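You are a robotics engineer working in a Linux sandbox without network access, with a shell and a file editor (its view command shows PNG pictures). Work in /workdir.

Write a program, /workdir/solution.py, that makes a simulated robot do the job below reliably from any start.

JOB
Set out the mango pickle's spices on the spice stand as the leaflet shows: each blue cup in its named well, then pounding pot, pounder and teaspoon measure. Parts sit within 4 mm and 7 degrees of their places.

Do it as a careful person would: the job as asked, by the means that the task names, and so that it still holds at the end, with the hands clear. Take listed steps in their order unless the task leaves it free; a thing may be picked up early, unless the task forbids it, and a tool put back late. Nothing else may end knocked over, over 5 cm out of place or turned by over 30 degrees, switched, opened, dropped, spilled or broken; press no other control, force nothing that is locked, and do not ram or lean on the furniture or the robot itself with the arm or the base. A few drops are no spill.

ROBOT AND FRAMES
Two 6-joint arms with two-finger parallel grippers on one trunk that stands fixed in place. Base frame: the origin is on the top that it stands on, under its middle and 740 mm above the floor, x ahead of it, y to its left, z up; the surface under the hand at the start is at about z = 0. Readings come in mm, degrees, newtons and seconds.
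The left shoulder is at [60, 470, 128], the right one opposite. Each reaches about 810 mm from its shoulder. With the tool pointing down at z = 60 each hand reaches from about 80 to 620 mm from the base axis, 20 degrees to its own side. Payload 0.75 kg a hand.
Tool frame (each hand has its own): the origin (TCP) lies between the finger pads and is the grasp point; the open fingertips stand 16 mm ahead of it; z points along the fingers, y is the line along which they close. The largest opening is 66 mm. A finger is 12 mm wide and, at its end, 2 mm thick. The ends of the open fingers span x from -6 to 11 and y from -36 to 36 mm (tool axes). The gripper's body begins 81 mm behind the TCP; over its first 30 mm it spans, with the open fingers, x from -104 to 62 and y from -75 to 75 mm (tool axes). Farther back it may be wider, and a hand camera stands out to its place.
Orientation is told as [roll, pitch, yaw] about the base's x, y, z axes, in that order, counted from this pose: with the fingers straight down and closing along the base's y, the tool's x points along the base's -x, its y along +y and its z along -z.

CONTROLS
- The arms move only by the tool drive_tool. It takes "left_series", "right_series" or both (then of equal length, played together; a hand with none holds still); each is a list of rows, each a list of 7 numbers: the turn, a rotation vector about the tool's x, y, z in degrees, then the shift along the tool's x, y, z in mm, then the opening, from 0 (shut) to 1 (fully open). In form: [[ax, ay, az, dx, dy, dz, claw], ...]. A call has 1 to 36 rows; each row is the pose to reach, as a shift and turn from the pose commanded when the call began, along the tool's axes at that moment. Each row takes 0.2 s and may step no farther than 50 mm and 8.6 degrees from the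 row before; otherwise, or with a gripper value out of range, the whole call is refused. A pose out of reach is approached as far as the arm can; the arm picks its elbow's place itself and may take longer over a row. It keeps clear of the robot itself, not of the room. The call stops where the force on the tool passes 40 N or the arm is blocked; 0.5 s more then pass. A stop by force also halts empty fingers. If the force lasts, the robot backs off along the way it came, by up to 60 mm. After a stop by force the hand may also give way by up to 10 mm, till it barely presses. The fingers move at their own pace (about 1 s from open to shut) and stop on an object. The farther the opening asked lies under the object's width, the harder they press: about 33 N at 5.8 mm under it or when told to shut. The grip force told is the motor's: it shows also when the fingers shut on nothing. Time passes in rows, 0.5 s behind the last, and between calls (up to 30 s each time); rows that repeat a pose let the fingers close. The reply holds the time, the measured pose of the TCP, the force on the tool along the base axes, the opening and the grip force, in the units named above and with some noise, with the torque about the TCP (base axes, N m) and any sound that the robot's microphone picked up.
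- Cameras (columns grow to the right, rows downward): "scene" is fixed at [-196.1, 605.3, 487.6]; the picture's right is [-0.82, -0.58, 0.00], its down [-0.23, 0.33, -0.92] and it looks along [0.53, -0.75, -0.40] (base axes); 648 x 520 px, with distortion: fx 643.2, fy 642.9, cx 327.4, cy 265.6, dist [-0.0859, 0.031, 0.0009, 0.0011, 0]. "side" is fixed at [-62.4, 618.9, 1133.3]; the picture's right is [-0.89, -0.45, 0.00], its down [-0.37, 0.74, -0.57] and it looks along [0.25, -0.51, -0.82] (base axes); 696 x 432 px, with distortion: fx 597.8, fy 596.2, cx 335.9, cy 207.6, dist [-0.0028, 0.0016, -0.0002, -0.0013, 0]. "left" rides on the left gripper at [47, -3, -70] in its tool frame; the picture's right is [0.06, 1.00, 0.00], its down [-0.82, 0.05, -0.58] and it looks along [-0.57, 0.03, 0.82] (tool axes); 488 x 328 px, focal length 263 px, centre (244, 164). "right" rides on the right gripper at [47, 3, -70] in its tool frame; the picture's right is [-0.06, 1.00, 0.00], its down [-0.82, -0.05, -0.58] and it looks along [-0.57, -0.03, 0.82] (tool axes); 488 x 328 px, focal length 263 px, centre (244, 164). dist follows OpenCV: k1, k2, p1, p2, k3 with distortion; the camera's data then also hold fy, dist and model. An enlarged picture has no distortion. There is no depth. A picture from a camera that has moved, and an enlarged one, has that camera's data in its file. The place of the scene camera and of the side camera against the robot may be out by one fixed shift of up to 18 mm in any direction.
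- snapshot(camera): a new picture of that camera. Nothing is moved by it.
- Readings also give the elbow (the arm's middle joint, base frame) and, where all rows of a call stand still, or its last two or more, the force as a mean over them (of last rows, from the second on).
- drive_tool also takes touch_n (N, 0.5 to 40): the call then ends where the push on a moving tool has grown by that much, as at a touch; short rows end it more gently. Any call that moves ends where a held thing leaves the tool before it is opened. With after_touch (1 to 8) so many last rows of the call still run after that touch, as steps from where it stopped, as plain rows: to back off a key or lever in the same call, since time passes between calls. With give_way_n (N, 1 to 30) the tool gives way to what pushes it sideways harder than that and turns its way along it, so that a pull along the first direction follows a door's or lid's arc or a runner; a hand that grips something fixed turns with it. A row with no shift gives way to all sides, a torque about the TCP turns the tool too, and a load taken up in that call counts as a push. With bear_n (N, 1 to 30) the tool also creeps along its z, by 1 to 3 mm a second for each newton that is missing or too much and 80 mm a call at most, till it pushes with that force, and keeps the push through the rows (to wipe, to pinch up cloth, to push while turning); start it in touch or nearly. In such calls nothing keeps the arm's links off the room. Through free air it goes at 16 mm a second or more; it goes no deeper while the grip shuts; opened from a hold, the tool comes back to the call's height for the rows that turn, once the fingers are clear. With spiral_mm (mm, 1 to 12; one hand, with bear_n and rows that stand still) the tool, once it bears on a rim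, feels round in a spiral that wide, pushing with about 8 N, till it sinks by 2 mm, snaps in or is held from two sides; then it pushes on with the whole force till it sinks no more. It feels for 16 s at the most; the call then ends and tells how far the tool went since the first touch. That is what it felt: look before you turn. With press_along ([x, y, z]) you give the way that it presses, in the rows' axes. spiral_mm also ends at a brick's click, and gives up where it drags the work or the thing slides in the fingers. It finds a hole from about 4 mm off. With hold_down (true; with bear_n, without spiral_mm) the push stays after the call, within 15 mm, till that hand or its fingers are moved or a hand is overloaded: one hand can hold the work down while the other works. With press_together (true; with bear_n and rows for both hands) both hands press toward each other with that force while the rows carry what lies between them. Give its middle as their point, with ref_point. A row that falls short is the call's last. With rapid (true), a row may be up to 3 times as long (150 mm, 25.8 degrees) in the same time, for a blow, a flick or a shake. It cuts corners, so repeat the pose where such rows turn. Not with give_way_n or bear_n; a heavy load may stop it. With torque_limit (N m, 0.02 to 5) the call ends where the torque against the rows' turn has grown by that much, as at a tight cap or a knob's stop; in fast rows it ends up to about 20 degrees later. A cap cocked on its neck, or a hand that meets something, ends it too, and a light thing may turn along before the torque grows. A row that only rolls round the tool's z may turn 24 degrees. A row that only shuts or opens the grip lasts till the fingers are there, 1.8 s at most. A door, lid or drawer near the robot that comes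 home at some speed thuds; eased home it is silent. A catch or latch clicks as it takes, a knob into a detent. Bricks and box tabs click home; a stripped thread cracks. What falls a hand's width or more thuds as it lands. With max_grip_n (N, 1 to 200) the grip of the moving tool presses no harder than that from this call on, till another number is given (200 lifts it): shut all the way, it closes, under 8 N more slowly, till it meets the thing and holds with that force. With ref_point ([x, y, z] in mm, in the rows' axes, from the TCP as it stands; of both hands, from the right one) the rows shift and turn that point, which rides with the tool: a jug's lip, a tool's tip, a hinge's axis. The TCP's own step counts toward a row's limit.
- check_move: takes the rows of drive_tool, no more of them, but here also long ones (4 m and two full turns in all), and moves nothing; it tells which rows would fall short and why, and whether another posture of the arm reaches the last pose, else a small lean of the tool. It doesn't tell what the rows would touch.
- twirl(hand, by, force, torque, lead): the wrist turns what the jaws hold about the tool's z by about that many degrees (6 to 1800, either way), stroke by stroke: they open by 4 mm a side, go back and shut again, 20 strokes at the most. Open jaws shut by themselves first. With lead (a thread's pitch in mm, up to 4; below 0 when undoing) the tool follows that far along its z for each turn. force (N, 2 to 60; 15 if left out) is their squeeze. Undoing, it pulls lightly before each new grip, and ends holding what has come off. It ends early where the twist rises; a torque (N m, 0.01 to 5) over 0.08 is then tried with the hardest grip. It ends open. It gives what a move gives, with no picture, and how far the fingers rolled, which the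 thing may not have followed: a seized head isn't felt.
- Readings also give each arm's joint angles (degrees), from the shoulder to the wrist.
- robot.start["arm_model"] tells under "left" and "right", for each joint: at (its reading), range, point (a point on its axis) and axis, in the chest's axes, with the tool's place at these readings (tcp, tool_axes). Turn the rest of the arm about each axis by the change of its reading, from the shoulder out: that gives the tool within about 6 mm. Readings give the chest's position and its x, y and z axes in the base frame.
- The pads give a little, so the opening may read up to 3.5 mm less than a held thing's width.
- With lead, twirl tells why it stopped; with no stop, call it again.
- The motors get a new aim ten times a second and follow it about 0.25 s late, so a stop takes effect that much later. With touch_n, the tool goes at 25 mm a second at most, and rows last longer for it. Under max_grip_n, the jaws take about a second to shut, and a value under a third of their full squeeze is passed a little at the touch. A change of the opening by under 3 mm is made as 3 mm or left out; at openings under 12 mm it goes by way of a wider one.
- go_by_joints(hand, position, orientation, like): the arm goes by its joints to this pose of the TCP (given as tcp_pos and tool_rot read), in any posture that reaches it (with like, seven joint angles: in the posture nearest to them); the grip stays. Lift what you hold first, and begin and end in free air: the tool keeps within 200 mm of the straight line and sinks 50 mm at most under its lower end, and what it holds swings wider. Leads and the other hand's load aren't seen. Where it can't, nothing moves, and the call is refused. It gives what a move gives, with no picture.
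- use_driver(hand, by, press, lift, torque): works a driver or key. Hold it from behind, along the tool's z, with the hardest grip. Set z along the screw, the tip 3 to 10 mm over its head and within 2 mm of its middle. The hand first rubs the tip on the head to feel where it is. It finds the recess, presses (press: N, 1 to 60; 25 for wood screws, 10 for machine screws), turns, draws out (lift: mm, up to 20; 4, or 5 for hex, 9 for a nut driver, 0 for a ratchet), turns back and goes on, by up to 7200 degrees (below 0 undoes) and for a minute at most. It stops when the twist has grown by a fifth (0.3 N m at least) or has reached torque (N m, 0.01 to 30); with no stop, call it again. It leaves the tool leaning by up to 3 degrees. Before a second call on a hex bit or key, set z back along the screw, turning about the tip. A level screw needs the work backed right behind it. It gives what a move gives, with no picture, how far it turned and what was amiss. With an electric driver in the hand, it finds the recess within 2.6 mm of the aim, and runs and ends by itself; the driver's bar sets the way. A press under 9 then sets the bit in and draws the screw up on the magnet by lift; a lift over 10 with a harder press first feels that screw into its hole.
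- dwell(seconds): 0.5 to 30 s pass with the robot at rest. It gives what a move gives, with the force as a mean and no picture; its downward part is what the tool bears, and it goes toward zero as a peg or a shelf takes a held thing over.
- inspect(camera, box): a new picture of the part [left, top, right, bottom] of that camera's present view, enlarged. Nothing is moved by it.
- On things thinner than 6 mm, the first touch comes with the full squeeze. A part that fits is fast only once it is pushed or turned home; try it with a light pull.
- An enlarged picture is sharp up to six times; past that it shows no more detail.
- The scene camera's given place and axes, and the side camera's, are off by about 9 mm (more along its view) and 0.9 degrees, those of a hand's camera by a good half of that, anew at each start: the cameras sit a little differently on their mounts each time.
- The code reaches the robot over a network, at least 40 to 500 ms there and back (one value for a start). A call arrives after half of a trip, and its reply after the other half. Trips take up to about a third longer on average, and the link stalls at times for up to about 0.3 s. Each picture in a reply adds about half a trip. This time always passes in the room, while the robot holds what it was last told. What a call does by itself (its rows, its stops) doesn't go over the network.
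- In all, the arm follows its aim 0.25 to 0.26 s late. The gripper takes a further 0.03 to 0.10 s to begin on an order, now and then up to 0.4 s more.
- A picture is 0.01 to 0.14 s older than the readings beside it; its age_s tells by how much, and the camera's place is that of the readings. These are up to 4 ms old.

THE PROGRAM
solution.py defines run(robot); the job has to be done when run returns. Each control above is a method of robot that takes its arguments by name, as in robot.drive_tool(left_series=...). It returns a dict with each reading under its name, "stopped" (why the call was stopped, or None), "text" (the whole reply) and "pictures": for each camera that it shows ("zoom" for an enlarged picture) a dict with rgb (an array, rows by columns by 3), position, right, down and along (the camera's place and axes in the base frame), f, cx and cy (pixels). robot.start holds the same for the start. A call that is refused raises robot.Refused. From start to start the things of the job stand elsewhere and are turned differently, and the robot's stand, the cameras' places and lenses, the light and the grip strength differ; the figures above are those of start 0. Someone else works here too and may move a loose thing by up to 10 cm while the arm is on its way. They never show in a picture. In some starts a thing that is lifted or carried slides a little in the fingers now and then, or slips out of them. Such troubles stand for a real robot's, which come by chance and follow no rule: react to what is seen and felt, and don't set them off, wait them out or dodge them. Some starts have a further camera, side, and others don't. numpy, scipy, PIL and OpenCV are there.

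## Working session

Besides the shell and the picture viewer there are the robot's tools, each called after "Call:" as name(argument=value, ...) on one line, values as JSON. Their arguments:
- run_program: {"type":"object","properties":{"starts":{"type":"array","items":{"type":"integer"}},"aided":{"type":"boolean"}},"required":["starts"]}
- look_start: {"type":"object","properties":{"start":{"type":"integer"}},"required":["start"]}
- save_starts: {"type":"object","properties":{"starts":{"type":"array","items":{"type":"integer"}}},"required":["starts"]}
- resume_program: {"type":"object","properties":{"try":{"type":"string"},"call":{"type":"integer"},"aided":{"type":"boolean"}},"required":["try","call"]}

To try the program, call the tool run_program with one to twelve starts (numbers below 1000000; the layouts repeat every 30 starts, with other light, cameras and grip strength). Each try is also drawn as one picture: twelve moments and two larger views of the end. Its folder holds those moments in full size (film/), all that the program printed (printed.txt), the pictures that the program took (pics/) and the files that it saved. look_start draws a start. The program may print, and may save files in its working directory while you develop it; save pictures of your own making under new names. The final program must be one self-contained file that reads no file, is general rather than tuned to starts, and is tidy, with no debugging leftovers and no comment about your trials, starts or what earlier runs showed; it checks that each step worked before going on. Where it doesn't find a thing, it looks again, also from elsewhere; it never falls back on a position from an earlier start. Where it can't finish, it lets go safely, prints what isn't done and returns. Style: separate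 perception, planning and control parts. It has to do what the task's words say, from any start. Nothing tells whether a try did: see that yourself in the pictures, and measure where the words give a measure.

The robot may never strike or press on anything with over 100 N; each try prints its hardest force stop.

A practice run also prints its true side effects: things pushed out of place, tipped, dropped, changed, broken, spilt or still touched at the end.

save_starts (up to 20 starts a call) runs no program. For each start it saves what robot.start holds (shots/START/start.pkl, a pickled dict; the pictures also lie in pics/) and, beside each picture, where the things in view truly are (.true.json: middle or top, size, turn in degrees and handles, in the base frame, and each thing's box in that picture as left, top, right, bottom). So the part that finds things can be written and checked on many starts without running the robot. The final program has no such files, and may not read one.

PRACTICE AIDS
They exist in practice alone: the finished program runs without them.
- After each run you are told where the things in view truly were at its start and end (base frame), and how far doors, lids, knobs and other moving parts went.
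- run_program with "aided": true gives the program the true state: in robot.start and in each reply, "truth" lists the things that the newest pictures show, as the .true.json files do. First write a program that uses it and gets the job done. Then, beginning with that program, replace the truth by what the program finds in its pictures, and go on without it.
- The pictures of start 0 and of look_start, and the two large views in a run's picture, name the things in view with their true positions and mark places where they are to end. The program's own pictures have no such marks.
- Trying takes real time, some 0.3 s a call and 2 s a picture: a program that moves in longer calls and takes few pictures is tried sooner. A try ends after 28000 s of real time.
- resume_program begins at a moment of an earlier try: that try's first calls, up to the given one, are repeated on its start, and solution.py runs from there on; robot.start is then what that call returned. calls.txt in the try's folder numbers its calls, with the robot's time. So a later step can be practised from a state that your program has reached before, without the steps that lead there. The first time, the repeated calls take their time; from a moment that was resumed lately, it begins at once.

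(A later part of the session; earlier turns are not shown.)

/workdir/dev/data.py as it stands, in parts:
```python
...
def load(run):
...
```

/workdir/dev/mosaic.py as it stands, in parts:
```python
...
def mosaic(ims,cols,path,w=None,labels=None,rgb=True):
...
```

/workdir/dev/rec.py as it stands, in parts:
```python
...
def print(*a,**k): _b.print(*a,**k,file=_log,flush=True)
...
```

```bash
cd /workdir && cat src/c2_parts.py src/c3_scene.py src/d_plan.py
```

```text
# ---- The parts -----------------------------------------------------------------------

SPICE_TINT = dict(zip(SPICES, np.array([[0.33, 2.2], [0.89, 0.7], [-0.01, 0.08], [0.02, 0.35], [-0.01, -0.04]])))
BOARD_PROBES = lattice(np.arange(-112, 113, 8), np.r_[-322:-150:8, 154:323:8], (BOARD_TOP,))


def board_colours(view):
    """Unclipped colours of the white work board, scaled to a brightness of one."""
    pixels = view.pixels(BOARD_PROBES)
    colours = sample(view.rgb, pixels)[shows(view.free, pixels)]
    low, high = colours.min(1), colours.max(1)
    colours = colours[(high < 245) & (low > 90) & (low > 0.7 * high)]
    return colours / colours.mean(1, keepdims=True)


def ramp(value, low, high):
    return np.clip((value - low) / (high - low), 0, 1).astype(np.float32)


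def tint_view(view, white):
    """Give the view its white-balanced log colour ratios, and from them a map of each material."""
    view.tint = -np.diff(np.log(view.rgb / white + 8), axis=2).astype(np.float32)
    red, yellow = view.tint[..., 0], view.tint[..., 1]
    warm = ramp(red, 0.03, 0.11) * ramp(view.rgb[..., 0], 15, 35)
    view.materials = {"blue": ramp(-red - yellow, 0.15, 0.55) * ramp(view.rgb[..., 2], 30, 60),
                      "brass": ramp(yellow - red, 0.14, 0.36) * warm,
                      "pale wood": ramp(yellow - 1.2 * red, -0.01, 0.1) * warm}


def outline(shape, eye):
    """Points and tangents of a shape's outline from the eye, with the outside to their right."""
    points, tangents = shape.creases(eye)
    sight = (eye - points) / norm(eye - points, axis=1, keepdims=True)
    right = np.cross(tangents, sight)
    size = norm(right, axis=1, keepdims=True)
    rays = points[:, None] + np.r_[-100:-12:4, -12:12:1, 12:100:4][:, None] * sight[:, None]
    inside = [shape.distance(rays + side * 0.25 * (right / (size + 1e-9))[:, None]).min(1) < 0 for side in (-1, 1)]
    keep = (inside[0] != inside[1]) & (size[:, 0] > 0.1)
    return points[keep], (tangents * np.where(inside[0], 1, -1)[:, None])[keep]


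def near_lip(shape, eye):
    """The inner edge of the rim on the eye's side, with the opening to its right."""
    points, tangents = shape.mouth()
    near = (np.cross(tangents, [0, 0, 1]) * (eye - points)).sum(1) > -6
    return points[near], -tangents[near]


def fit_part(view, free, shape, pose, prior, reach):
    """Fit a part's outline: first to its material's map, then finely to the colours."""
    blue = shape.material == "blue"

    def edges(eye, step):
        pieces = [edge_set(outline(shape, eye), step)]
        return join(pieces + [edge_set(near_lip(shape, eye), step, 0.5)] if blue else pieces)

    material = cv2.GaussianBlur(view.materials[shape.material], (0, 0), 0.8)
    reaches = [r for r in (16, 11, 7) if r < reach] + [4, 3]
    rough = fit_edges(view, np.dstack([100 + 80 * material] * 3), free, lambda eye: edges(eye, (-1, -1, -1)),
                      pose, prior, [reach] + reaches, 2.0)
    fine = fit_edges(view, view.rgb, free, lambda eye: edges(eye, (1, 0, -1) if blue else (0, 0, 0)),
                     rough.pose, prior, (2.5, 2))
    fine.matched = fine.seen * min(rough.support, 1.2 * fine.support)
    return fine


def spread_information(tilt, yaw, level, height):
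    """Information matrix for these standard deviations, in degrees and mm."""
    return np.diag(1 / np.array([tilt * DEG, tilt * DEG, yaw * DEG, level, level, height]) ** 2)


def support_height(spots):
    """The height of what a part stands on at these spots (n, 2)."""
    height = np.where((np.abs(spots) < BOARD_HALF + 10).all(-1), BOARD_TOP, 0)
    height = np.where((np.abs(spots) < STAND_HALF).all(-1), STAND_TOP, height)
    for name in ORDER[:-1]:
        height = np.where(norm(spots - PLACES[name][:2, 3], axis=-1) < 7, PLACES[name][2, 3], height)
    return height


def likely_poses(view, free, shape, count):
    """Upright poses at which the shape's probes fall on its material, the best first."""
    material = cv2.dilate(view.materials[shape.material] * free, np.ones((3, 3)))
    middle = shape.height / 2 + BOARD_TOP
    scale = view.focal / (view.pose[2, 3] - middle)
    stride = int(np.clip(2 * scale, 2, 6))
    near = cv2.distanceTransform((material < 0.7).astype(np.uint8), cv2.DIST_L2, 3) < shape.hollow * scale + 2
    seeds = np.argwhere(near[::stride, ::stride])[:, ::-1] * float(stride)
    spots = view.ground(seeds, middle)[:, :2]
    for _ in range(2):
        spots = view.ground(seeds, support_height(spots)[:, None] + shape.height / 2)[:, :2]
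    spots = spots[(spots[:, 0] < 175) & (norm(spots - view.pose[:2, 3], axis=1) < 1.6 * view.pose[2, 3])]
    if not len(spots):
        return []
    yaws = np.arange(0, 360, 5 if shape is SPOON else 360) * DEG
    poses = upright(np.c_[spots, support_height(spots)][:, None], yaws).reshape(-1, 4, 4)
    evidence = np.where(free > 0, material - 0.5, 0).astype(np.float32)
    points, weights = shape.probes
    scores = sample(evidence, view.project(inv(view.pose) @ poses, points)) @ weights / np.abs(weights).sum()
    best = []
    while len(best) < count and scores.max() > 0.2:
        best.append(poses[scores.argmax()])
        scores[norm(poses[:, :2, 3] - best[-1][:2, 3], axis=1) < 20] = 0
    return best


def fit_standing(view, free, shape, guess):
    """The pose of a part that stands near the guess, if enough of its outline is made out."""
    start = inv(view.pose) @ guess
    prior = start, spread_information(0.5, 8 if shape is SPOON else 0.01, 6, 3)
    fit = fit_part(view, free, shape, start, prior, np.clip(5 * view.focal / start[2, 3], 5, 12))
    whole = len(outline(shape, inv(start)[:3, 3])[0])
    fit.whole = whole
    return fit, (view.pose @ fit.pose if fit.support > 0.6 and fit.matched > 0.45 * whole else None)


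def spice_tint(view, free, pose):
    """The median tint of what is in the cup at this pose, or None if too little of it shows."""
    cup = inv(view.pose) @ pose
    mouth = cv2.erode(view.cover(cup, [ring((0, 0, CUP.height), 21, 24)[0]], 0), np.ones((3, 3)))
    heap = view.cover(cup, [ring((0, 0, 26), 16, 24)[0]], 0) & mouth & free
    tints = view.tint[(heap > 0) & (view.rgb.max(2) < 247)]
    return np.median(tints, 0) if len(tints) >= 25 else None


def name_spice(tint):
    return min(SPICES, key=lambda name: norm(tint - SPICE_TINT[name]))


class Label:
    """The evidence for where round a cup its label sits, by direction in the table frame."""
    BEARINGS = np.arange(360) * DEG
    ARC, HEIGHTS = 92 * DEG, np.linspace(20, 28, 5)

    def __init__(self):
        self.evidence = np.zeros(360)

    def add(self, view, free, pose):
        normals = np.c_[np.cos(self.BEARINGS), np.sin(self.BEARINGS), np.zeros(360)]
        local = CUP.radius * normals[:, None] + self.HEIGHTS[:, None] * [0, 0, 1]
        points = carry(pose @ upright((0, 0, 0), -yaw_of(pose)), local)
        pixels, sight = view.pixels(points), view.pose[:3, 3] - points[:, 2]
        distance = norm(sight, axis=1)
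        detail = (normals * sight).sum(1) / distance * view.focal / distance  # pixels per mm of wall
        bare = sample(view.materials["blue"], pixels).mean(1)
        self.evidence += np.clip(detail - 0.25, 0, None) ** 2 * shows(free, pixels).all(1) * (1 - 2 * bare)

    def estimate(self):
        """The label's likeliest bearing, and how far off that may be."""
        within = np.abs(wrap(self.BEARINGS[:, None] - self.BEARINGS)) <= self.ARC / 2
        score = within @ self.evidence
        good = score > score.max() - 0.5
        middle = np.argmax(within @ good + good)
        offsets = wrap(self.BEARINGS[good] - self.BEARINGS[middle])
        return wrap(self.BEARINGS[middle] + np.median(offsets[np.abs(offsets) < np.pi / 2])), np.ptp(offsets) / 2


# ---- What is known of the scene ------------------------------------------------------

@dataclass(eq=False)
class Part:
    name: str
    shape: object
    pose: np.ndarray


class Scene:
    """Keeps the calibration and the parts' poses up to date from the pictures."""

    def __init__(self, calibration):
        self.calibration, self.finder = calibration, StandFinder()
        self.parts = {}
        self.stand_found = False

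    def obstacles(self):
        return list(self.parts.values())

    def learn_mount(self, view):
        """Calibrate the camera's place on the hand; tells whether the fingers were made out."""
        def predict(state):
            return inv(self.calibration.mount(view.hand, state))
        fit = fit_fingers(view, self.calibration.expect(predict))
        if fit.support > 0.7:
            self.calibration.update(predict, fit)
        return fit.support > 0.7

    def register(self, view):
        """Give the view its pose, corrected on the stand; tells whether the stand was made out."""
        def predict(state):
            return inv(self.calibration.camera(view.hand, view.reading, state))
        view.mask_fingers(self.calibration.mount(view.hand))
        prior = self.calibration.expect(predict)
        view.pose = inv(prior[0])
        free = view.free_of(self.obstacles())
        doubt = np.sqrt(np.trace(inv(prior[1])[3:5, 3:5]))
        if doubt < 4:
            fit = fit_stand(view, free, prior[0], prior)
        else:
            fit = self.finder.find(view, free, prior[0], min(30 + 2 * doubt, 180))
        self.last = doubt, fit, free
        found = fit is not None and fit.matched > 25 and fit.support > 0.5
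        if found:
            if not self.stand_found:
                self.calibration.seed_stand(self.calibration.stand() @ view.pose @ fit.pose)
            self.calibration.update(predict, fit)
            self.stand_found = True
        view.pose = self.calibration.camera(view.hand, view.reading)
        return found


# ======================================================================================
# Planning: clearance, postures, viewpoints, grasps and routes
# ======================================================================================

GRIPPER_BODY = np.vstack([lattice((-24, 0, 24), np.linspace(-78, 78, 9), (-74,)),
                          lattice((38, 66), (-14, 14), (-58, -85)),
                          lattice((-45, -65), (-30, 0, 30), (-92,)),
                          lattice((-85, -104, -120), (-35, 0, 35), (-88, -150)),
                          lattice((-45, 45), (-45, 45), (-150, -215))])
FINGER_DEPTHS = np.array([16, 10, 4, -2, -8, -14, -23, -33, -42, -52])
POSTS = [(Turned([(52, 0), (52, 60), (40, 61), (40, 110), (22, 111), (22, 220)]), (0, 0, 0)),
         (Turned([(75, 0), (75, 170)]), (60, 470, 0)), (Turned([(75, 0), (75, 170)]), (60, -470, 0))]


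def hand_points(opening):
    return np.vstack([GRIPPER_BODY] + [finger_corners(opening, side, FINGER_DEPTHS) for side in (-1, 1)])


def beyond(value, limit, scale):
    return (np.maximum(value - limit, 0) / scale) ** 2


@dataclass
class Hop:
    """One pick and place: the hand, how it holds the part, and where it sets it down."""
    cost: float
    hand: str
    hold: np.ndarray  # the tool in the part's frame
    place: np.ndarray


class Planner:
    """Chooses tool poses, all in the table frame, for the scene as it is known."""
    YAWS = np.arange(36) * 10 * DEG
    PITCHES = np.arange(-30, 31, 10) * DEG

    def __init__(self, calibration, scene):
        self.calibration, self.scene = calibration, scene

    # ---- Costs ----

    def gaps(self, tools, points, ignore=()):
        """The least distance from these points of the tool to each obstacle, for each tool pose."""
        points = carry(tools, points)
        x, z = points[..., 0], points[..., 2]
        surfaces = np.min([z, box_distance(points, [*BOARD_HALF, BOARD_TOP]),
                           box_distance(points, [*STAND_HALF, STAND_TOP])], 0)
        leaflet = corner_distance(0.88 * (138 + 0.53 * z - x), z - 275) - 8
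        gaps = [surfaces, leaflet]
        gaps += [box_distance(points - [*peg, 0], [*PEG_HALF, PEG_TOP]) for peg in PEGS]
        gaps += [shape.distance(carry(self.calibration.stand(), points) - foot) - 8 for shape, foot in POSTS]
        gaps += [part.shape.distance(carry(inv(part.pose), points))
                 for part in self.scene.obstacles() if part not in ignore]
        return np.stack([gap.min(-1) for gap in gaps], -1)

    def crowding(self, tools, points, least, ignore=()):
        """A cost that grows as the hand nears things, and is infinite within the least gap."""
        gaps = self.gaps(tools, points, ignore) - least
        return np.where(gaps.min(-1) < 0, np.inf, 8 * np.exp(-np.maximum(gaps, 0) / 3).sum(-1))

    def strain(self, hand, tools):
        """A cost that grows as the arm nears its limits, and is infinite beyond them."""
        readings = self.calibration.reading_for(hand, tools)
        span = norm(wrist_from_shoulder(hand, readings), axis=-1)
        waist, shoulder, elbow, twist, bend, roll = np.moveaxis(inverse_kinematics(hand, readings), -1, 0)
        # the right elbow must not swing out over the table's edge, where the wall is
        swing = -UPPER_ARM[2] * np.sin(shoulder) * np.sin(waist) if hand == "right" else 0 * span
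        limits = [(span, 540, 590), (np.abs(waist) / DEG, 125, 160), (-shoulder / DEG, 70, 98),
                  (elbow / DEG, 155, 172), (np.abs(twist) / DEG, 45, 100), (bend / DEG, 110, 122),
                  (-bend / DEG, -35, -15), (np.abs(roll) / DEG, 135, 166), (swing, 35, 72)]
        cost = sum(4 * beyond(value, easy, hard - easy) for value, easy, hard in limits)
        return np.where(np.any([value > hard for value, _, hard in limits], 0), np.inf, cost)

    # ---- Viewpoints ----

    def viewpoint(self, hand, tool, target, distance, slant, bearing=None):
        """The cost and tool pose of the best look at a target.

        The camera is to be about that far off, slant from the vertical, and at that
        bearing from the target if one is given.
        """
        yaw, pitch, far = lattice(self.YAWS, self.PITCHES[1:], distance * np.array([1, 1.25, 1.55, 1.9])).T
        tools = tool_pose((0, 0, 0), yaw, pitch)
        cameras = tools @ self.calibration.mount(hand)
        above_axis = np.clip(35 * DEG - pitch - slant, 0, 17 * DEG)
        sight = np.cos(above_axis)[:, None] * cameras[:, :3, 2] - np.sin(above_axis)[:, None] * cameras[:, :3, 1]
        tools[:, :3, 3] = target - far[:, None] * sight - cameras[:, :3, 3]
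        cost = (self.strain(hand, tools) + self.crowding(tools, hand_points(FULL_OPENING), 18)
                + 3 * np.log(far / distance) + ((np.arccos(-sight[:, 2]) - slant) / (12 * DEG)) ** 2
                + 0.5 * (pitch / (20 * DEG)) ** 2 + 0.15 * np.abs(wrap(yaw - tool_angles(tool)[0]))
                + np.where(tools[:, 2, 3] > 290, np.inf, 0))
        if bearing is not None:
            cost += (wrap(yaw + np.pi - bearing) / (25 * DEG)) ** 2
        return cost.min(), tools[cost.argmin()]

    # ---- Routes ----

    def _polar(self, hand, tool):
        """A tool pose as the wrist's radius and angle about the shoulder, height and three turns."""
        wrist = wrist_from_shoulder(hand, self.calibration.stand() @ tool)
        waist, (yaw, pitch, roll) = np.arctan2(wrist[1], wrist[0]), tool_angles(tool)
        last_joint = inverse_kinematics(hand, self.calibration.reading_for(hand, tool))[5]
        return np.array([norm(wrist[:2]), waist, tool[2, 3], wrap(yaw - waist + last_joint) - last_joint, pitch, roll])

    def sweep(self, hand, start, goal):
        """Tool poses from start to goal, the wrist swinging about the shoulder."""
        ends = [self._polar(hand, tool) for tool in (start, goal)]
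        change = ends[1] - ends[0]
        count = 2 + int(max(norm(goal[:3, 3] - start[:3, 3]) / 8, abs(change[1] + change[3]) / (4 * DEG)))
        radius, waist, height, twist, pitch, roll = np.linspace(*ends, count).T
        tools = tool_pose((0, 0, 0), waist + twist, pitch, roll)
        wrists = SHOULDER[hand] + radius[:, None] * np.c_[np.cos(waist), np.sin(waist), np.zeros(count)]
        tools[:, :3, 3] = carry(inv(self.calibration.stand()), wrists) + HAND_LENGTH * tools[:, :3, 2]
        tools[:, 2, 3] = height
        return tools

    def _raised(self, hand, tool, height):
        if height <= tool[2, 3]:
            return tool
        reading = self.calibration.reading_for(hand, tool)
        return self.calibration.tool(hand, drawn_in(hand, shifted(reading, (0, 0, height - tool[2, 3])), 596))

    def route(self, hand, start, goal, points, margin, ignore=()):
        """Poses up from start, across as low as is clear by the margin, and down to goal; or None."""
        for height in np.arange(min(start[2, 3], goal[2, 3], 300), 301, 8):
            first, last = (self._raised(hand, tool, height) for tool in (start, goal))
            across = self.sweep(hand, first, last)
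            if self.gaps(across, points, ignore).min() < margin:
                continue
            up, down = self.sweep(hand, start, first), self.sweep(hand, goal, last)
            if all((gaps > np.minimum(gaps[0] - 2, margin / 2)).all()
                   for gaps in (self.gaps(leg, points, ignore) for leg in (up, down))):
                return np.concatenate([up, across, down[::-1]])
        return None
```

```bash
cd /workdir && cat src/e_control.py dev/rec.py dev/e4.py dev/data.py dev/t5.py dev/t6.py dev/t8.py dev/mosaic.py
```

```text
# ======================================================================================
# Control: moving soft, sticky arms to true poses
# ======================================================================================

class Unfinished(Exception):
    """A step that did not work out."""


def read_pose(reply, hand):
    roll, pitch, yaw = np.array(reply[f"{hand}_tool_rot"]) * DEG
    return tool_pose(reply[f"{hand}_tcp_pos"], yaw, pitch, roll)


class Play:
    """Learns how far each joint stays behind its command: sag, and friction against its motion."""
    SAG = np.array([0, -1.0, -1.0, 0, 0, 0]) * DEG
    FRICTION = np.array([0.25, 0.55, 0.45, 0.13, 0.06, 0.28]) * DEG
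    SCATTER = np.array([[0.09], [0.12], [0.2], [0.14], [0.2], [0.16]]) * DEG

    def __init__(self):
        self.terms = np.c_[self.SAG, np.zeros(6), self.FRICTION]
        self.covariance = np.tile(np.diag([0.5, 0.2, 0.15]) ** 2 * DEG ** 2, (6, 1, 1))

    @staticmethod
    def _causes(joints, sense):
        return np.stack(np.broadcast_arrays(gravity_load(joints), 1.0, sense), -1)

    def lag(self, joints, sense):
        return (self._causes(joints, sense) * self.terms).sum(-1)

    def forget(self, amount):
        """Allow for a change of posture or load."""
        self.covariance += np.diag([0.0, 1.0, 0.3]) * amount ** 2

    def learn(self, joints, sense, lag, which):
        causes = self._causes(joints, sense)
        lever = np.einsum("jab,jb->ja", self.covariance, causes)
        gain = which[:, None] * lever / ((lever * causes).sum(1, keepdims=True) + self.SCATTER ** 2)
        self.terms = self.terms + gain * (lag - self.lag(joints, sense))[:, None]
        self.terms[:, 2] = np.maximum(self.terms[:, 2], 0)
        self.covariance = self.covariance - gain[:, :, None] * lever[:, None]


class Arm:
    """One arm with its gripper and camera. Poses are true ones, in the table frame."""

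    def __init__(self, robot, hand, calibration):
        self.robot, self.hand, self.calibration = robot, hand, calibration
        self.play, self.claw = Play(), 1.0
        self._take(robot.start)
        self.command = self.reading

    def _take(self, reply):
        self.reply, self.reading = reply, read_pose(reply, self.hand)
        self.opening = reply[f"{self.hand}_gripper_width"]
        self.calibration.note_posture(self.hand, self.reading)

    @property
    def pose(self):
        return self.calibration.tool(self.hand, self.reading)

    def wake(self):
        """Command a known pose close to the present one, so that later rows start from it."""
        self.command = drawn_in(self.hand, shifted(self.reading, (0, 0, 10)), 575)
        self._take(self.robot.go_by_joints(hand=self.hand, position=self.command[:3, 3].tolist(),
                                           orientation=(tool_angles(self.command)[::-1] / DEG).tolist(),
                                           like=self.reply[f"{self.hand}_joint angles"]))

    def picture(self):
        picture = self.robot.snapshot(camera=self.hand)["pictures"][self.hand]
        return View(self.hand, picture, self.reading, self.opening)

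    def _drive(self, commands, **options):
        """Send commanded poses of the base frame as rows; tells whether all of them ran."""
        for batch in np.array_split(commands, (len(commands) + 23) // 24):
            rows = np.c_[to_twist(inv(self.command) @ batch) / np.repeat([DEG, 1], 3), np.full(len(batch), self.claw)]
            self._take(self.robot.drive_tool(**{f"{self.hand}_series": rows.tolist()}, **options))
            self.command = self.reading if self.reply["stopped"] else batch[-1]
            if self.reply["stopped"]:
                return False
        return True

    @staticmethod
    def _pace(readings, stride):
        """Poses along a path, one for each row, easing in and out."""
        steps = to_twist(inv(readings[:-1]) @ readings[1:])
        lengths = np.maximum(norm(steps[:, 3:], axis=1) / stride, norm(steps[:, :3], axis=1) / (6 * DEG)) + 1e-6
        count = int(np.ceil(lengths.sum())) + 2
        speeds = np.minimum(np.minimum(np.arange(1, count + 1) / 2, np.arange(count, 0, -1) / 3), 1)
        marks = np.interp(np.cumsum(speeds) / speeds.sum() * lengths.sum(), np.r_[0, np.cumsum(lengths)],
                          np.arange(len(readings)))
        leg = np.minimum(marks.astype(int), len(steps) - 1)
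        return readings[leg] @ from_twist(steps[leg] * (marks - leg)[:, None])

    def follow(self, path, stride=30.0, in_touch=False):
        """Go through these poses, leading each joint by its play; tells whether nothing stopped it."""
        readings = np.concatenate([[self.reading], self.calibration.reading_for(self.hand, np.asarray(path))])
        start, goals = (inverse_kinematics(self.hand, poses) for poses in (self.reading, self._pace(readings, stride)))
        commands, mark, sense = [], start, np.zeros(6)
        for goal in goals:
            moving = np.abs(goal - mark) > 0.04 * DEG
            sense, mark = np.where(moving, np.sign(goal - mark), sense), np.where(moving, goal, mark)
            commands.append(goal + self.play.lag(goal, sense))
        if not self._drive(forward_kinematics(self.hand, np.array(commands + commands[-1:]))):
            return False
        if not in_touch:
            joints = inverse_kinematics(self.hand, self.reading)
            self.play.forget(0.015 * DEG + min(0.002 * norm(joints - start), 0.08 * DEG))
            self.play.learn(joints, sense, commands[-1] - joints, sense != 0)
        return True

    def settle(self, goal, tolerance=0.8, point=FINGERTIP):
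        """Close in on a pose until this point of the tool is within the tolerance."""
        for _ in range(5):
            miss = inv(goal) @ self.pose
            if norm(carry(miss, [point]) - point) < tolerance and norm(to_twist(miss)[:3]) < tolerance * DEG:
                break
            if not self.follow([goal], 10):
                return False
        return True

    def set_opening(self, width, **options):
        self.claw = float(np.clip(width / FULL_OPENING, 0, 1))
        return self._drive(np.array([self.command] * 5), **options)
import builtins as _b
_log=open('log.txt','w')
def print(*a,**k): _b.print(*a,**k,file=_log,flush=True)
import pickle as _pickle, time as _time
class Recorder:
    def __init__(s,robot):
        s._r=robot; s.start=robot.start; s.Refused=robot.Refused; s.calls=[]
    def __getattr__(s,n):
        def f(**k):
            r=getattr(s._r,n)(**k); s.calls.append((n,k,r))
            if r.get('stopped'): print('   STOP',len(s.calls),r['stopped'])
            return r
        return f
    def save(s,**extra): _pickle.dump(dict(start=s.start,calls=s.calls,**extra),open('log.pkl','wb'))
np.set_printoptions(linewidth=200,suppress=True,precision=2)
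def run(robot):
    robot=Recorder(robot); views=[]
    try: go(robot,views)
    finally: robot.save(views=views)
def go(robot,views):
    st=robot.start
    cal=Calibration({h:nominal_mount(st['pictures'][h],read_pose(st,h)) for h in HANDS}); cal.seed_stand(upright((250,-40,0)))
    scene=Scene(cal); plan=Planner(cal,scene); arms={h:Arm(robot,h,cal) for h in HANDS}
    def base(p,yaw=0,pitch=0): return inv(cal.stand())@tool_pose(p,yaw*DEG,pitch*DEG)
    def move(a,goal):
        path=plan.route(a.hand,a.pose,goal,hand_points(66),12)
        if path is None: print('no route',a.hand,goal[:3,3]); return False
        ok=a.follow(path); m=inv(goal)@a.pose; e=to_twist(m)/np.repeat([DEG,1],3)
        print('  move',a.hand,'miss',e,'q',a.reply[a.hand+'_joint angles']); return ok
    def look(a,tag):
        v=a.picture(); ok=scene.register(v); d,f,_=scene.last
        print('look',a.hand,tag,ok,'doubt %.1f'%d,None if f is None else (round(f.seen),round(float(f.support),2)),cal.state[:3])
        views.append(dict(tag=tag,hand=a.hand,call=len(robot.calls)-1,reading=v.reading,opening=v.opening,pose=v.pose,ok=ok,mount=cal.mount(a.hand),stand=cal.stand()))
        return ok
    scene.parts['x']=Part('x',Turned([(75,0),(75,115)]),upright((40,260,0)))
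    for h,a in arms.items():
        print('mount',scene.learn_mount(View(h,st['pictures'][h],a.reading,a.opening))); a.wake()
        a.follow(plan.sweep(h,a.pose,base((330,430*SIDE[h],250))))
    truth={}
    for h in('right','left'):
        a=arms[h]; s=SIDE[h]
        if not scene.stand_found:
            move(a,base((250,-50,260),0,20)); look(a,'first')
        for tg,dist,sl,b in(((0,0,38),250,15,None),((0,0,38),220,30,s*120),((0,0,38),220,30,s*60),((0,230*s,20),330,10,180),((0,230*s,20),300,30,-90*s)):
            cost,g=plan.viewpoint(h,a.pose,np.array(tg),dist,sl*DEG,None if b is None else b*DEG)
            if not np.isfinite(cost): print('noview',tg); continue
            if move(a,g): look(a,'survey')
        for n,k,r in [(0,0,st)]+robot.calls:
            for t in r.get('truth') or []: truth[t['name']]=t
        c=np.array(truth['brass pounder']['centre'][:2])-[40,285] if 'brass pounder' in truth else cal.state[:2]
        scene.parts.pop('x',None) if 'brass pounder' in truth else 0
        for t in truth.values():
            nm=[n for n in ORDER if n in t['name'].replace('pounding','')]
            if nm: scene.parts[nm[0]]=Part(nm[0],SHAPES[nm[0]],upright((*(t['centre'][:2]-c),t['foot_top_z'][0]),(t['yaw']+(180 if nm[0]=='spoon' else 90))*DEG))
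        for p in list(scene.parts.values()):
            if p.pose[1,3]*s<0: continue
            tg=p.pose[:3,3]+[0,0,p.shape.height*.6]
            for dist,sl,b in((150,18,None),(160,35,yaw_of(p.pose)+np.pi)):
                cost,g=plan.viewpoint(h,a.pose,tg,dist,sl*DEG,b); print(p.name,'cost %.1f'%cost)
                if np.isfinite(cost) and move(a,g):
                    if sl==18: a.settle(g,.7); print('  settled',to_twist(inv(g)@a.pose)/np.repeat([DEG,1],3))
                    look(a,p.name)
        move(a,base((330,430*s,250)))
        print(h,'play',a.play.terms.T/DEG,'\ncal',{k:cal.state[cal.slots[h,k]]/(DEG if k in('joints','flex') else 1) for k in('joints','flex','base')})
    print('true stand',c)
from sol import *
import pickle,glob,time,sys
from mosaic import mosaic
np.set_printoptions(linewidth=220,suppress=True,precision=2)
RUNS=['007_start0']+[f'010_start{s}' for s in(1,3,5,7)]+[f'011_start{s}' for s in(2,20,26,44,71,109)]
def short(n):
    r=[k for k in ORDER if k in n.replace('pounding','')]; return r[0] if r else None
def true_pose(t,c):
    n=short(t['name']); return upright((*(np.array(t['centre'][:2])-c),t['foot_top_z'][0]),(t['yaw']+(180 if n=='spoon' else 90))*DEG)
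def load(run):
    D=pickle.load(open(f'../runs/{run}/log.pkl','rb')); alls=[t for _,_,r in [(0,0,D['start'])]+D['calls'] for t in r.get('truth') or []]
    c=np.array([t for t in alls if t['name']=='brass pounder'][0]['centre'][:2])-[40,285]
    truth={}
    for t in alls[::-1]:
        if short(t['name']): truth[short(t['name'])]=true_pose(t,c)
    out=[]
    for d in D['views']:
        r=D['calls'][d['call']][2]; p=r['pictures'][d['hand']]; v=View(d['hand'],p,d['reading'],d['opening']); v.pose=d['pose']; v.mask_fingers(d['mount'])
        for t in r['truth']:
            if short(t['name']): truth[short(t['name'])]=true_pose(t,c)
        v.truth=dict(truth); v.tag=d['tag']; v.raw=p['rgb']; v.ok=d['ok']; out.append(v)
    return out
def dots(im,uv,col,k=1,r=1):
    for u in uv:
        if abs(u).max()<2000: cv2.circle(im,tuple(np.round((u+.5)*k-.5).astype(int)),r,col,-1)
def load_tinted(run):
    V=load(run)
    for h in HANDS:
        w=np.median(np.vstack([board_colours(v) for v in V if v.hand==h]),0)
        for v in V:
            if v.hand==h: tint_view(v,w)
    return V
from data import *
ims=[];lab=[];R={}
for run in RUNS:
    for v in load_tinted(run):
        if v.tag not in v.truth: continue
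        P={n:Part(n,SHAPES[n],p) for n,p in v.truth.items()}; p=P[v.tag]
        others=[q for q in P.values() if q is not p]+[Part('h',HOLDER,P['pounder'].pose)]
        free=v.free_of(others,2); t=time.time(); f,pose=fit_standing(v,free,p.shape,p.pose); t=time.time()-t
        k='cup' if v.tag in SPICES else v.tag; e=(v.pose@f.pose)[:3,3]-p.pose[:3,3]
        R.setdefault(k,[]).append([*e,f.support,f.matched/f.whole,t,wrap(yaw_of(v.pose@f.pose)-yaw_of(p.pose))/DEG])
        if pose is None: print('miss',run,v.tag,e,f.support,f.matched/f.whole)
        if sum(l.startswith(k) for l in lab)<4 and np.random.rand()<.3:
            pts=outline(p.shape,inv(f.pose)[:3,3])[0]; uv=v.project(f.pose,pts); c=(uv.min(0)+uv.max(0))/2; r=np.ptp(uv,axis=0).max()*.6; K=200/r
            im=cv2.warpAffine(v.raw,np.array([[K,0,200-K*c[0]],[0,K,200-K*c[1]]]),(400,400),flags=cv2.INTER_CUBIC); dots(im,(uv-c)*K+200,(255,0,255)); ims.append(im); lab.append(f'{k} {f.support:.2f}')
for k,r in R.items(): print(k,len(r),'mean',np.mean(r,0),'sd',np.std(r,0),'min',np.min(r,0)[3:5])
o=np.argsort(lab); mosaic([ims[i] for i in o],4,'../view/a.jpg',400,[lab[i] for i in o])
from data import *
import sol
ALL=[v for run in RUNS for v in load_tinted(run) if v.tag in v.truth]
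def stats(kind,shape,show=True,n=40):
    R=[]
    for v in [v for v in ALL if ('cup' if v.tag in SPICES else v.tag)==kind][:n]:
        P={n:Part(n,SHAPES[n],p) for n,p in v.truth.items()}; p=P[v.tag]
        free=v.free_of([q for q in P.values() if q is not p],2); f,pose=fit_standing(v,free,shape,p.pose)
        T=v.pose@f.pose; e=T[:3,3]-p.pose[:3,3]; d=p.pose[:3,3]-v.pose[:3,3]; u=d[:2]/norm(d[:2])
        R.append([e[:2]@u,e[2],norm(d[:2])/-d[2],f.support,(T[:2,2]@u)/DEG])
    R=np.array(R); lo=R[:,2]<.45
    print(kind,'steep',R[lo].mean(0),R[lo].std(0),'\n   slant',R[~lo].mean(0),R[~lo].std(0))
if __name__=='__main__':
    for k,s in(('cup',CUP),('pot',POT),('pounder',POUNDER),('spoon',SPOON)): stats(k,s)
    for top,bot,bore in((24.5,24.5,23),(25,24.5,23.5),(24.6,25,23.2)): stats('cup',Turned([(bot-1.5,0),(bot,1.5),(top,36)],'blue',bore))
from t6 import *
for k,s in(('cup',CUP),('pot',POT),('pounder',POUNDER),('spoon',SPOON)): stats(k,s)
acc=[];E=[];T={}
for v in ALL:
    if v.tag not in SPICES: continue
    P={n:Part(n,SHAPES[n],p) for n,p in v.truth.items()}; p=P[v.tag]
    free=v.free_of([q for q in P.values() if q is not p],2); f,pose=fit_standing(v,free,CUP,p.pose)
    if pose is None: continue
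    t=spice_tint(v,free,pose); T.setdefault(v.tag,[]).append(t if t is not None else [np.nan]*2)
    L=Label(); L.add(v,free,pose); b,d=L.estimate(); e=wrap(b-yaw_of(p.pose)-np.pi)/DEG
    eye=v.pose[:3,3]-pose[:3,3]; rel=wrap(np.arctan2(eye[1],eye[0])-yaw_of(p.pose)-np.pi)/DEG; sl=norm(eye[:2])/eye[2]
    E.append([e,d/DEG,rel,sl,SPICES.index(v.tag)])
    if abs(rel)<25 and sl>.5:
        A,Z=np.meshgrid(np.arange(-70,70,.25)*DEG+np.pi,np.arange(40,0,-.2)); W=np.stack([25*np.cos(A),25*np.sin(A),Z],-1)
        q=upright(pose[:3,3],yaw_of(p.pose)); acc.append(sample(v.materials['blue'],v.pixels(carry(q,W.reshape(-1,3)))).reshape(A.shape))
M=np.mean(acc,0); print(len(acc)); r=M[:,200:360].mean(1); z=np.arange(40,0,-.2); print('z',z[(r<.5)&(z<34)&(z>8)][[0,-1]]); c=M[60:95].mean(0); a=np.arange(-70,70,.25); print('arc',a[(c<.5)&(abs(a)<60)][[0,-1]])
E=np.array(E); g=E[:,1]<4; print('sure',g.sum(),'err mean/sd/max',E[g,0].mean(),E[g,0].std(),abs(E[g,0]).max()); print(E[g&(abs(E[:,0])>2.5)]); print('unsure outside',E[~g&(abs(E[:,0])>E[:,1]+3)])
for k,t in T.items(): t=np.array(t); print(k,np.isnan(t[:,0]).sum(),np.nanmin(t,0),np.nanmedian(t,0),np.nanmax(t,0))
import cv2,numpy as np
def mosaic(ims,cols,path,w=None,labels=None,rgb=True):
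    out=[]
    w=w or ims[0].shape[1]; h=int(round(ims[0].shape[0]*w/ims[0].shape[1]))
    for i,im in enumerate(ims):
        im=np.ascontiguousarray(im)
        if im.ndim==2: im=cv2.cvtColor(im,cv2.COLOR_GRAY2BGR)
        elif rgb: im=im[...,::-1]
        im=cv2.resize(im,(w,h),interpolation=cv2.INTER_AREA if im.shape[1]>w else cv2.INTER_CUBIC).copy()
        cv2.putText(im,str(labels[i] if labels else i),(4,16),0,0.5,(0,0,255),2); out.append(im)
    while len(out)%cols: out.append(np.zeros_like(out[0]))
    cv2.imwrite(path,np.vstack([np.hstack(out[i:i+cols]) for i in range(0,len(out),cols)]),[1,90] if path.endswith('jpg') else [])
```

View /workdir/start0/pics/000_side.png

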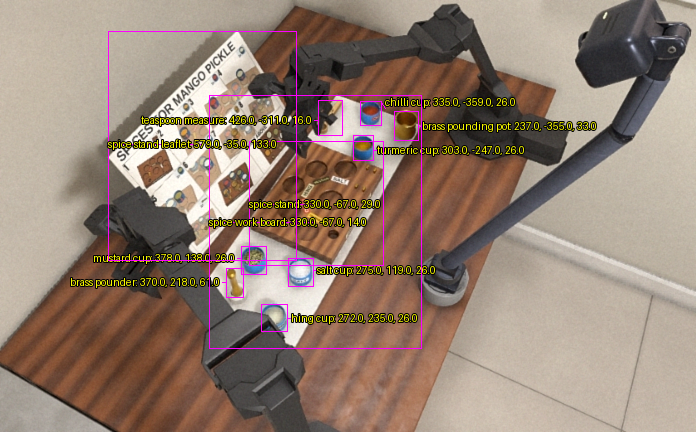

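```bash
cd /workdir/dev && cat > v1.py <<'E'
from data import *
V=load('010_start3')
print([(i,v.hand,v.tag) for i,v in enumerate(V)])
mosaic([v.raw for v in V[:24]],4,'../view/a.jpg',480,[f'{i} {v.hand} {v.tag}' for i,v in enumerate(V)])
E
python v1.py; ls ../view ../runs
```

```text
[(0, 'right', 'first'), (1, 'right', 'survey'), (2, 'right', 'survey'), (3, 'right', 'survey'), (4, 'right', 'survey'), (5, 'right', 'survey'), (6, 'right', 'turmeric'), (7, 'right', 'turmeric'), (8, 'right', 'chilli'), (9, 'right', 'chilli'), (10, 'right', 'pot'), (11, 'right', 'pot'), (12, 'right', 'spoon'), (13, 'right', 'spoon'), (14, 'left', 'survey'), (15, 'left', 'survey'), (16, 'left', 'survey'), (17, 'left', 'survey'), (18, 'left', 'survey'), (19, 'left', 'hing'), (20, 'left', 'hing'), (21, 'left', 'mustard'), (22, 'left', 'mustard'), (23, 'left', 'salt'), (24, 'left', 'salt'), (25, 'left', 'pounder'), (26, 'left', 'pounder')]
../runs:
003_start3
004_start0
005_start0
005_start2
005_start4
005_start8
006_start23
007_start0
008_start3
009_start3
010_start1
010_start2
010_start20
010_start3
010_start5
010_start7
011_start109
011_start2
011_start20
011_start26
011_start44
011_start71

../view:
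a.jpg
a.png
b.jpg
m_scene0.jpg
m_scene1.jpg
m_side0.jpg
m_side1.jpg
```

View /workdir/view/a.jpg

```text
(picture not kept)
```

```bash
cd /workdir/dev && cat > y1.py <<'E'
import json,glob,numpy as np
Y={}
for s in range(30):
    T={}
    for f in glob.glob(f'../shots/{s}/pics/*.true.json')+glob.glob(f'../shots/{s}/*.true.json'):
        d=json.load(open(f)); d=d if isinstance(d,list) else d.get('things',d)
        for t in d: T[t['name']]=t
    if s==0:
        for t in T.values(): print({k:v for k,v in t.items() if k!='box'})
    for n,t in T.items(): Y.setdefault(n,[]).append(round(t.get('yaw',0)))
for n,y in Y.items(): print(n,sorted(y))
E
python y1.py
```

```text
{'name': 'turmeric cup', 'centre': [303.0, -247.0, 26.0], 'size': [50.0, 50.0, 36.0], 'yaw': 90.0, 'tilt': 0, 'foot_top_z': [8.0, 44.0]}
{'name': 'chilli cup', 'centre': [335.0, -359.0, 26.0], 'size': [50.0, 50.0, 36.0], 'yaw': -101.0, 'tilt': 0, 'foot_top_z': [8.0, 44.0]}
{'name': 'hing cup', 'centre': [272.0, 235.0, 26.0], 'size': [50.0, 50.0, 36.0], 'yaw': -101.0, 'tilt': 0, 'foot_top_z': [8.0, 44.0]}
{'name': 'mustard cup', 'centre': [378.0, 138.0, 26.0], 'size': [50.0, 50.0, 36.0], 'yaw': -19.0, 'tilt': 0, 'foot_top_z': [8.0, 44.0]}
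{'name': 'salt cup', 'centre': [275.0, 119.0, 26.0], 'size': [50.0, 50.0, 36.0], 'yaw': -153.0, 'tilt': 0, 'foot_top_z': [8.0, 44.0]}
{'name': 'brass pounding pot', 'centre': [237.0, -355.0, 33.0], 'size': [56.0, 56.0, 50.0], 'yaw': -33.0, 'tilt': 0, 'foot_top_z': [8.0, 58.0]}
{'name': 'brass pounder', 'centre': [370.0, 218.0, 61.0], 'size': [22.0, 22.0, 106.0], 'yaw': -90.0, 'tilt': 0, 'foot_top_z': [8.0, 114.0]}
{'name': 'teaspoon measure', 'centre': [426.0, -311.0, 16.0], 'size': [119.0, 30.0, 16.0], 'yaw': -90.0, 'tilt': 0, 'foot_top_z': [8.0, 24.0]}
{'name': 'spice stand', 'centre': [330.0, -67.0, 29.0], 'size': [268.0, 204.0, 42.0], 'yaw': -90.0, 'tilt': 0, 'foot_top_z': [8.0, 50.0]}
{'name': 'spice work board', 'centre': [330.0, -67.0, 14.0], 'size': [660.0, 240.0, 28.0], 'yaw': -90.0, 'tilt': 0, 'foot_top_z': [0.0, 28.0]}
{'name': 'spice stand leaflet', 'centre': [579.0, -35.0, 133.0], 'size': [420.0, 193.0, 265.0], 'yaw': -93.0, 'tilt': 0, 'foot_top_z': [0.0, 265.0]}
turmeric cup [-176, -168, -162, -142, -136, -136, -135, -129, -112, -110, -110, -108, -84, -68, -57, -45, -35, -34, -33, 14, 58, 59, 76, 90, 93, 110, 120, 160, 162, 176]
chilli cup [-170, -169, -167, -158, -156, -101, -101, -101, -101, -101, -101, -101, -101, -101, -92, -74, -57, -49, -12, -5, 5, 10, 19, 20, 22, 27, 72, 86, 156, 169]
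hing cup [-139, -129, -126, -116, -115, -101, -96, -94, -92, -92, -92, -92, -92, -91, -86, -77, -75, -56, -38, -21, -18, -1, 5, 28, 31, 56, 99, 108, 113, 133]
mustard cup [-177, -143, -128, -106, -97, -95, -87, -83, -83, -83, -83, -83, -51, -29, -28, -26, -19, 35, 45, 72, 74, 77, 84, 88, 92, 107, 108, 133, 137, 156]
salt cup [-169, -164, -158, -157, -153, -153, -128, -112, -110, -97, -74, -74, -74, -74, -74, -74, -74, -74, -74, -74, -74, -28, 28, 74, 95, 103, 109, 120, 165, 175]
brass pounding pot [-176, -169, -90, -90, -90, -90, -90, -90, -90, -90, -90, -90, -79, -78, -73, -68, -33, -21, -16, -9, 2, 36, 61, 67, 88, 126, 126, 140, 146, 173]
brass pounder [-90, -90, -90, -90, -90, -90, -90, -90, -90, -90, -90, -90, -90, -90, -90, -90, -90, -90, -90, -90, -90, -90, -90, -90, -90, -90, -90, -90, -90, -90]
teaspoon measure [-178, -157, -91, -90, -90, -90, -90, -90, -90, -90, -90, -90, -90, -90, -90, -90, -90, -90, -90, -90, -90, -90, -90, -90, -17, -11, -4, 81, 90, 169]
spice stand [-90, -90, -90, -90, -90, -90, -90, -90, -90, -90, -90, -90, -90, -90]
spice work board [-90, -90, -90, -90, -90, -90, -90, -90, -90, -90, -90, -90, -90, -90]
spice stand leaflet [-97, -97, -95, -95, -95, -94, -94, -93, -92, -92, -92, -92, -92, -91, -90, -89, -89, -89, -89, -88, -88, -86, -85]
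```

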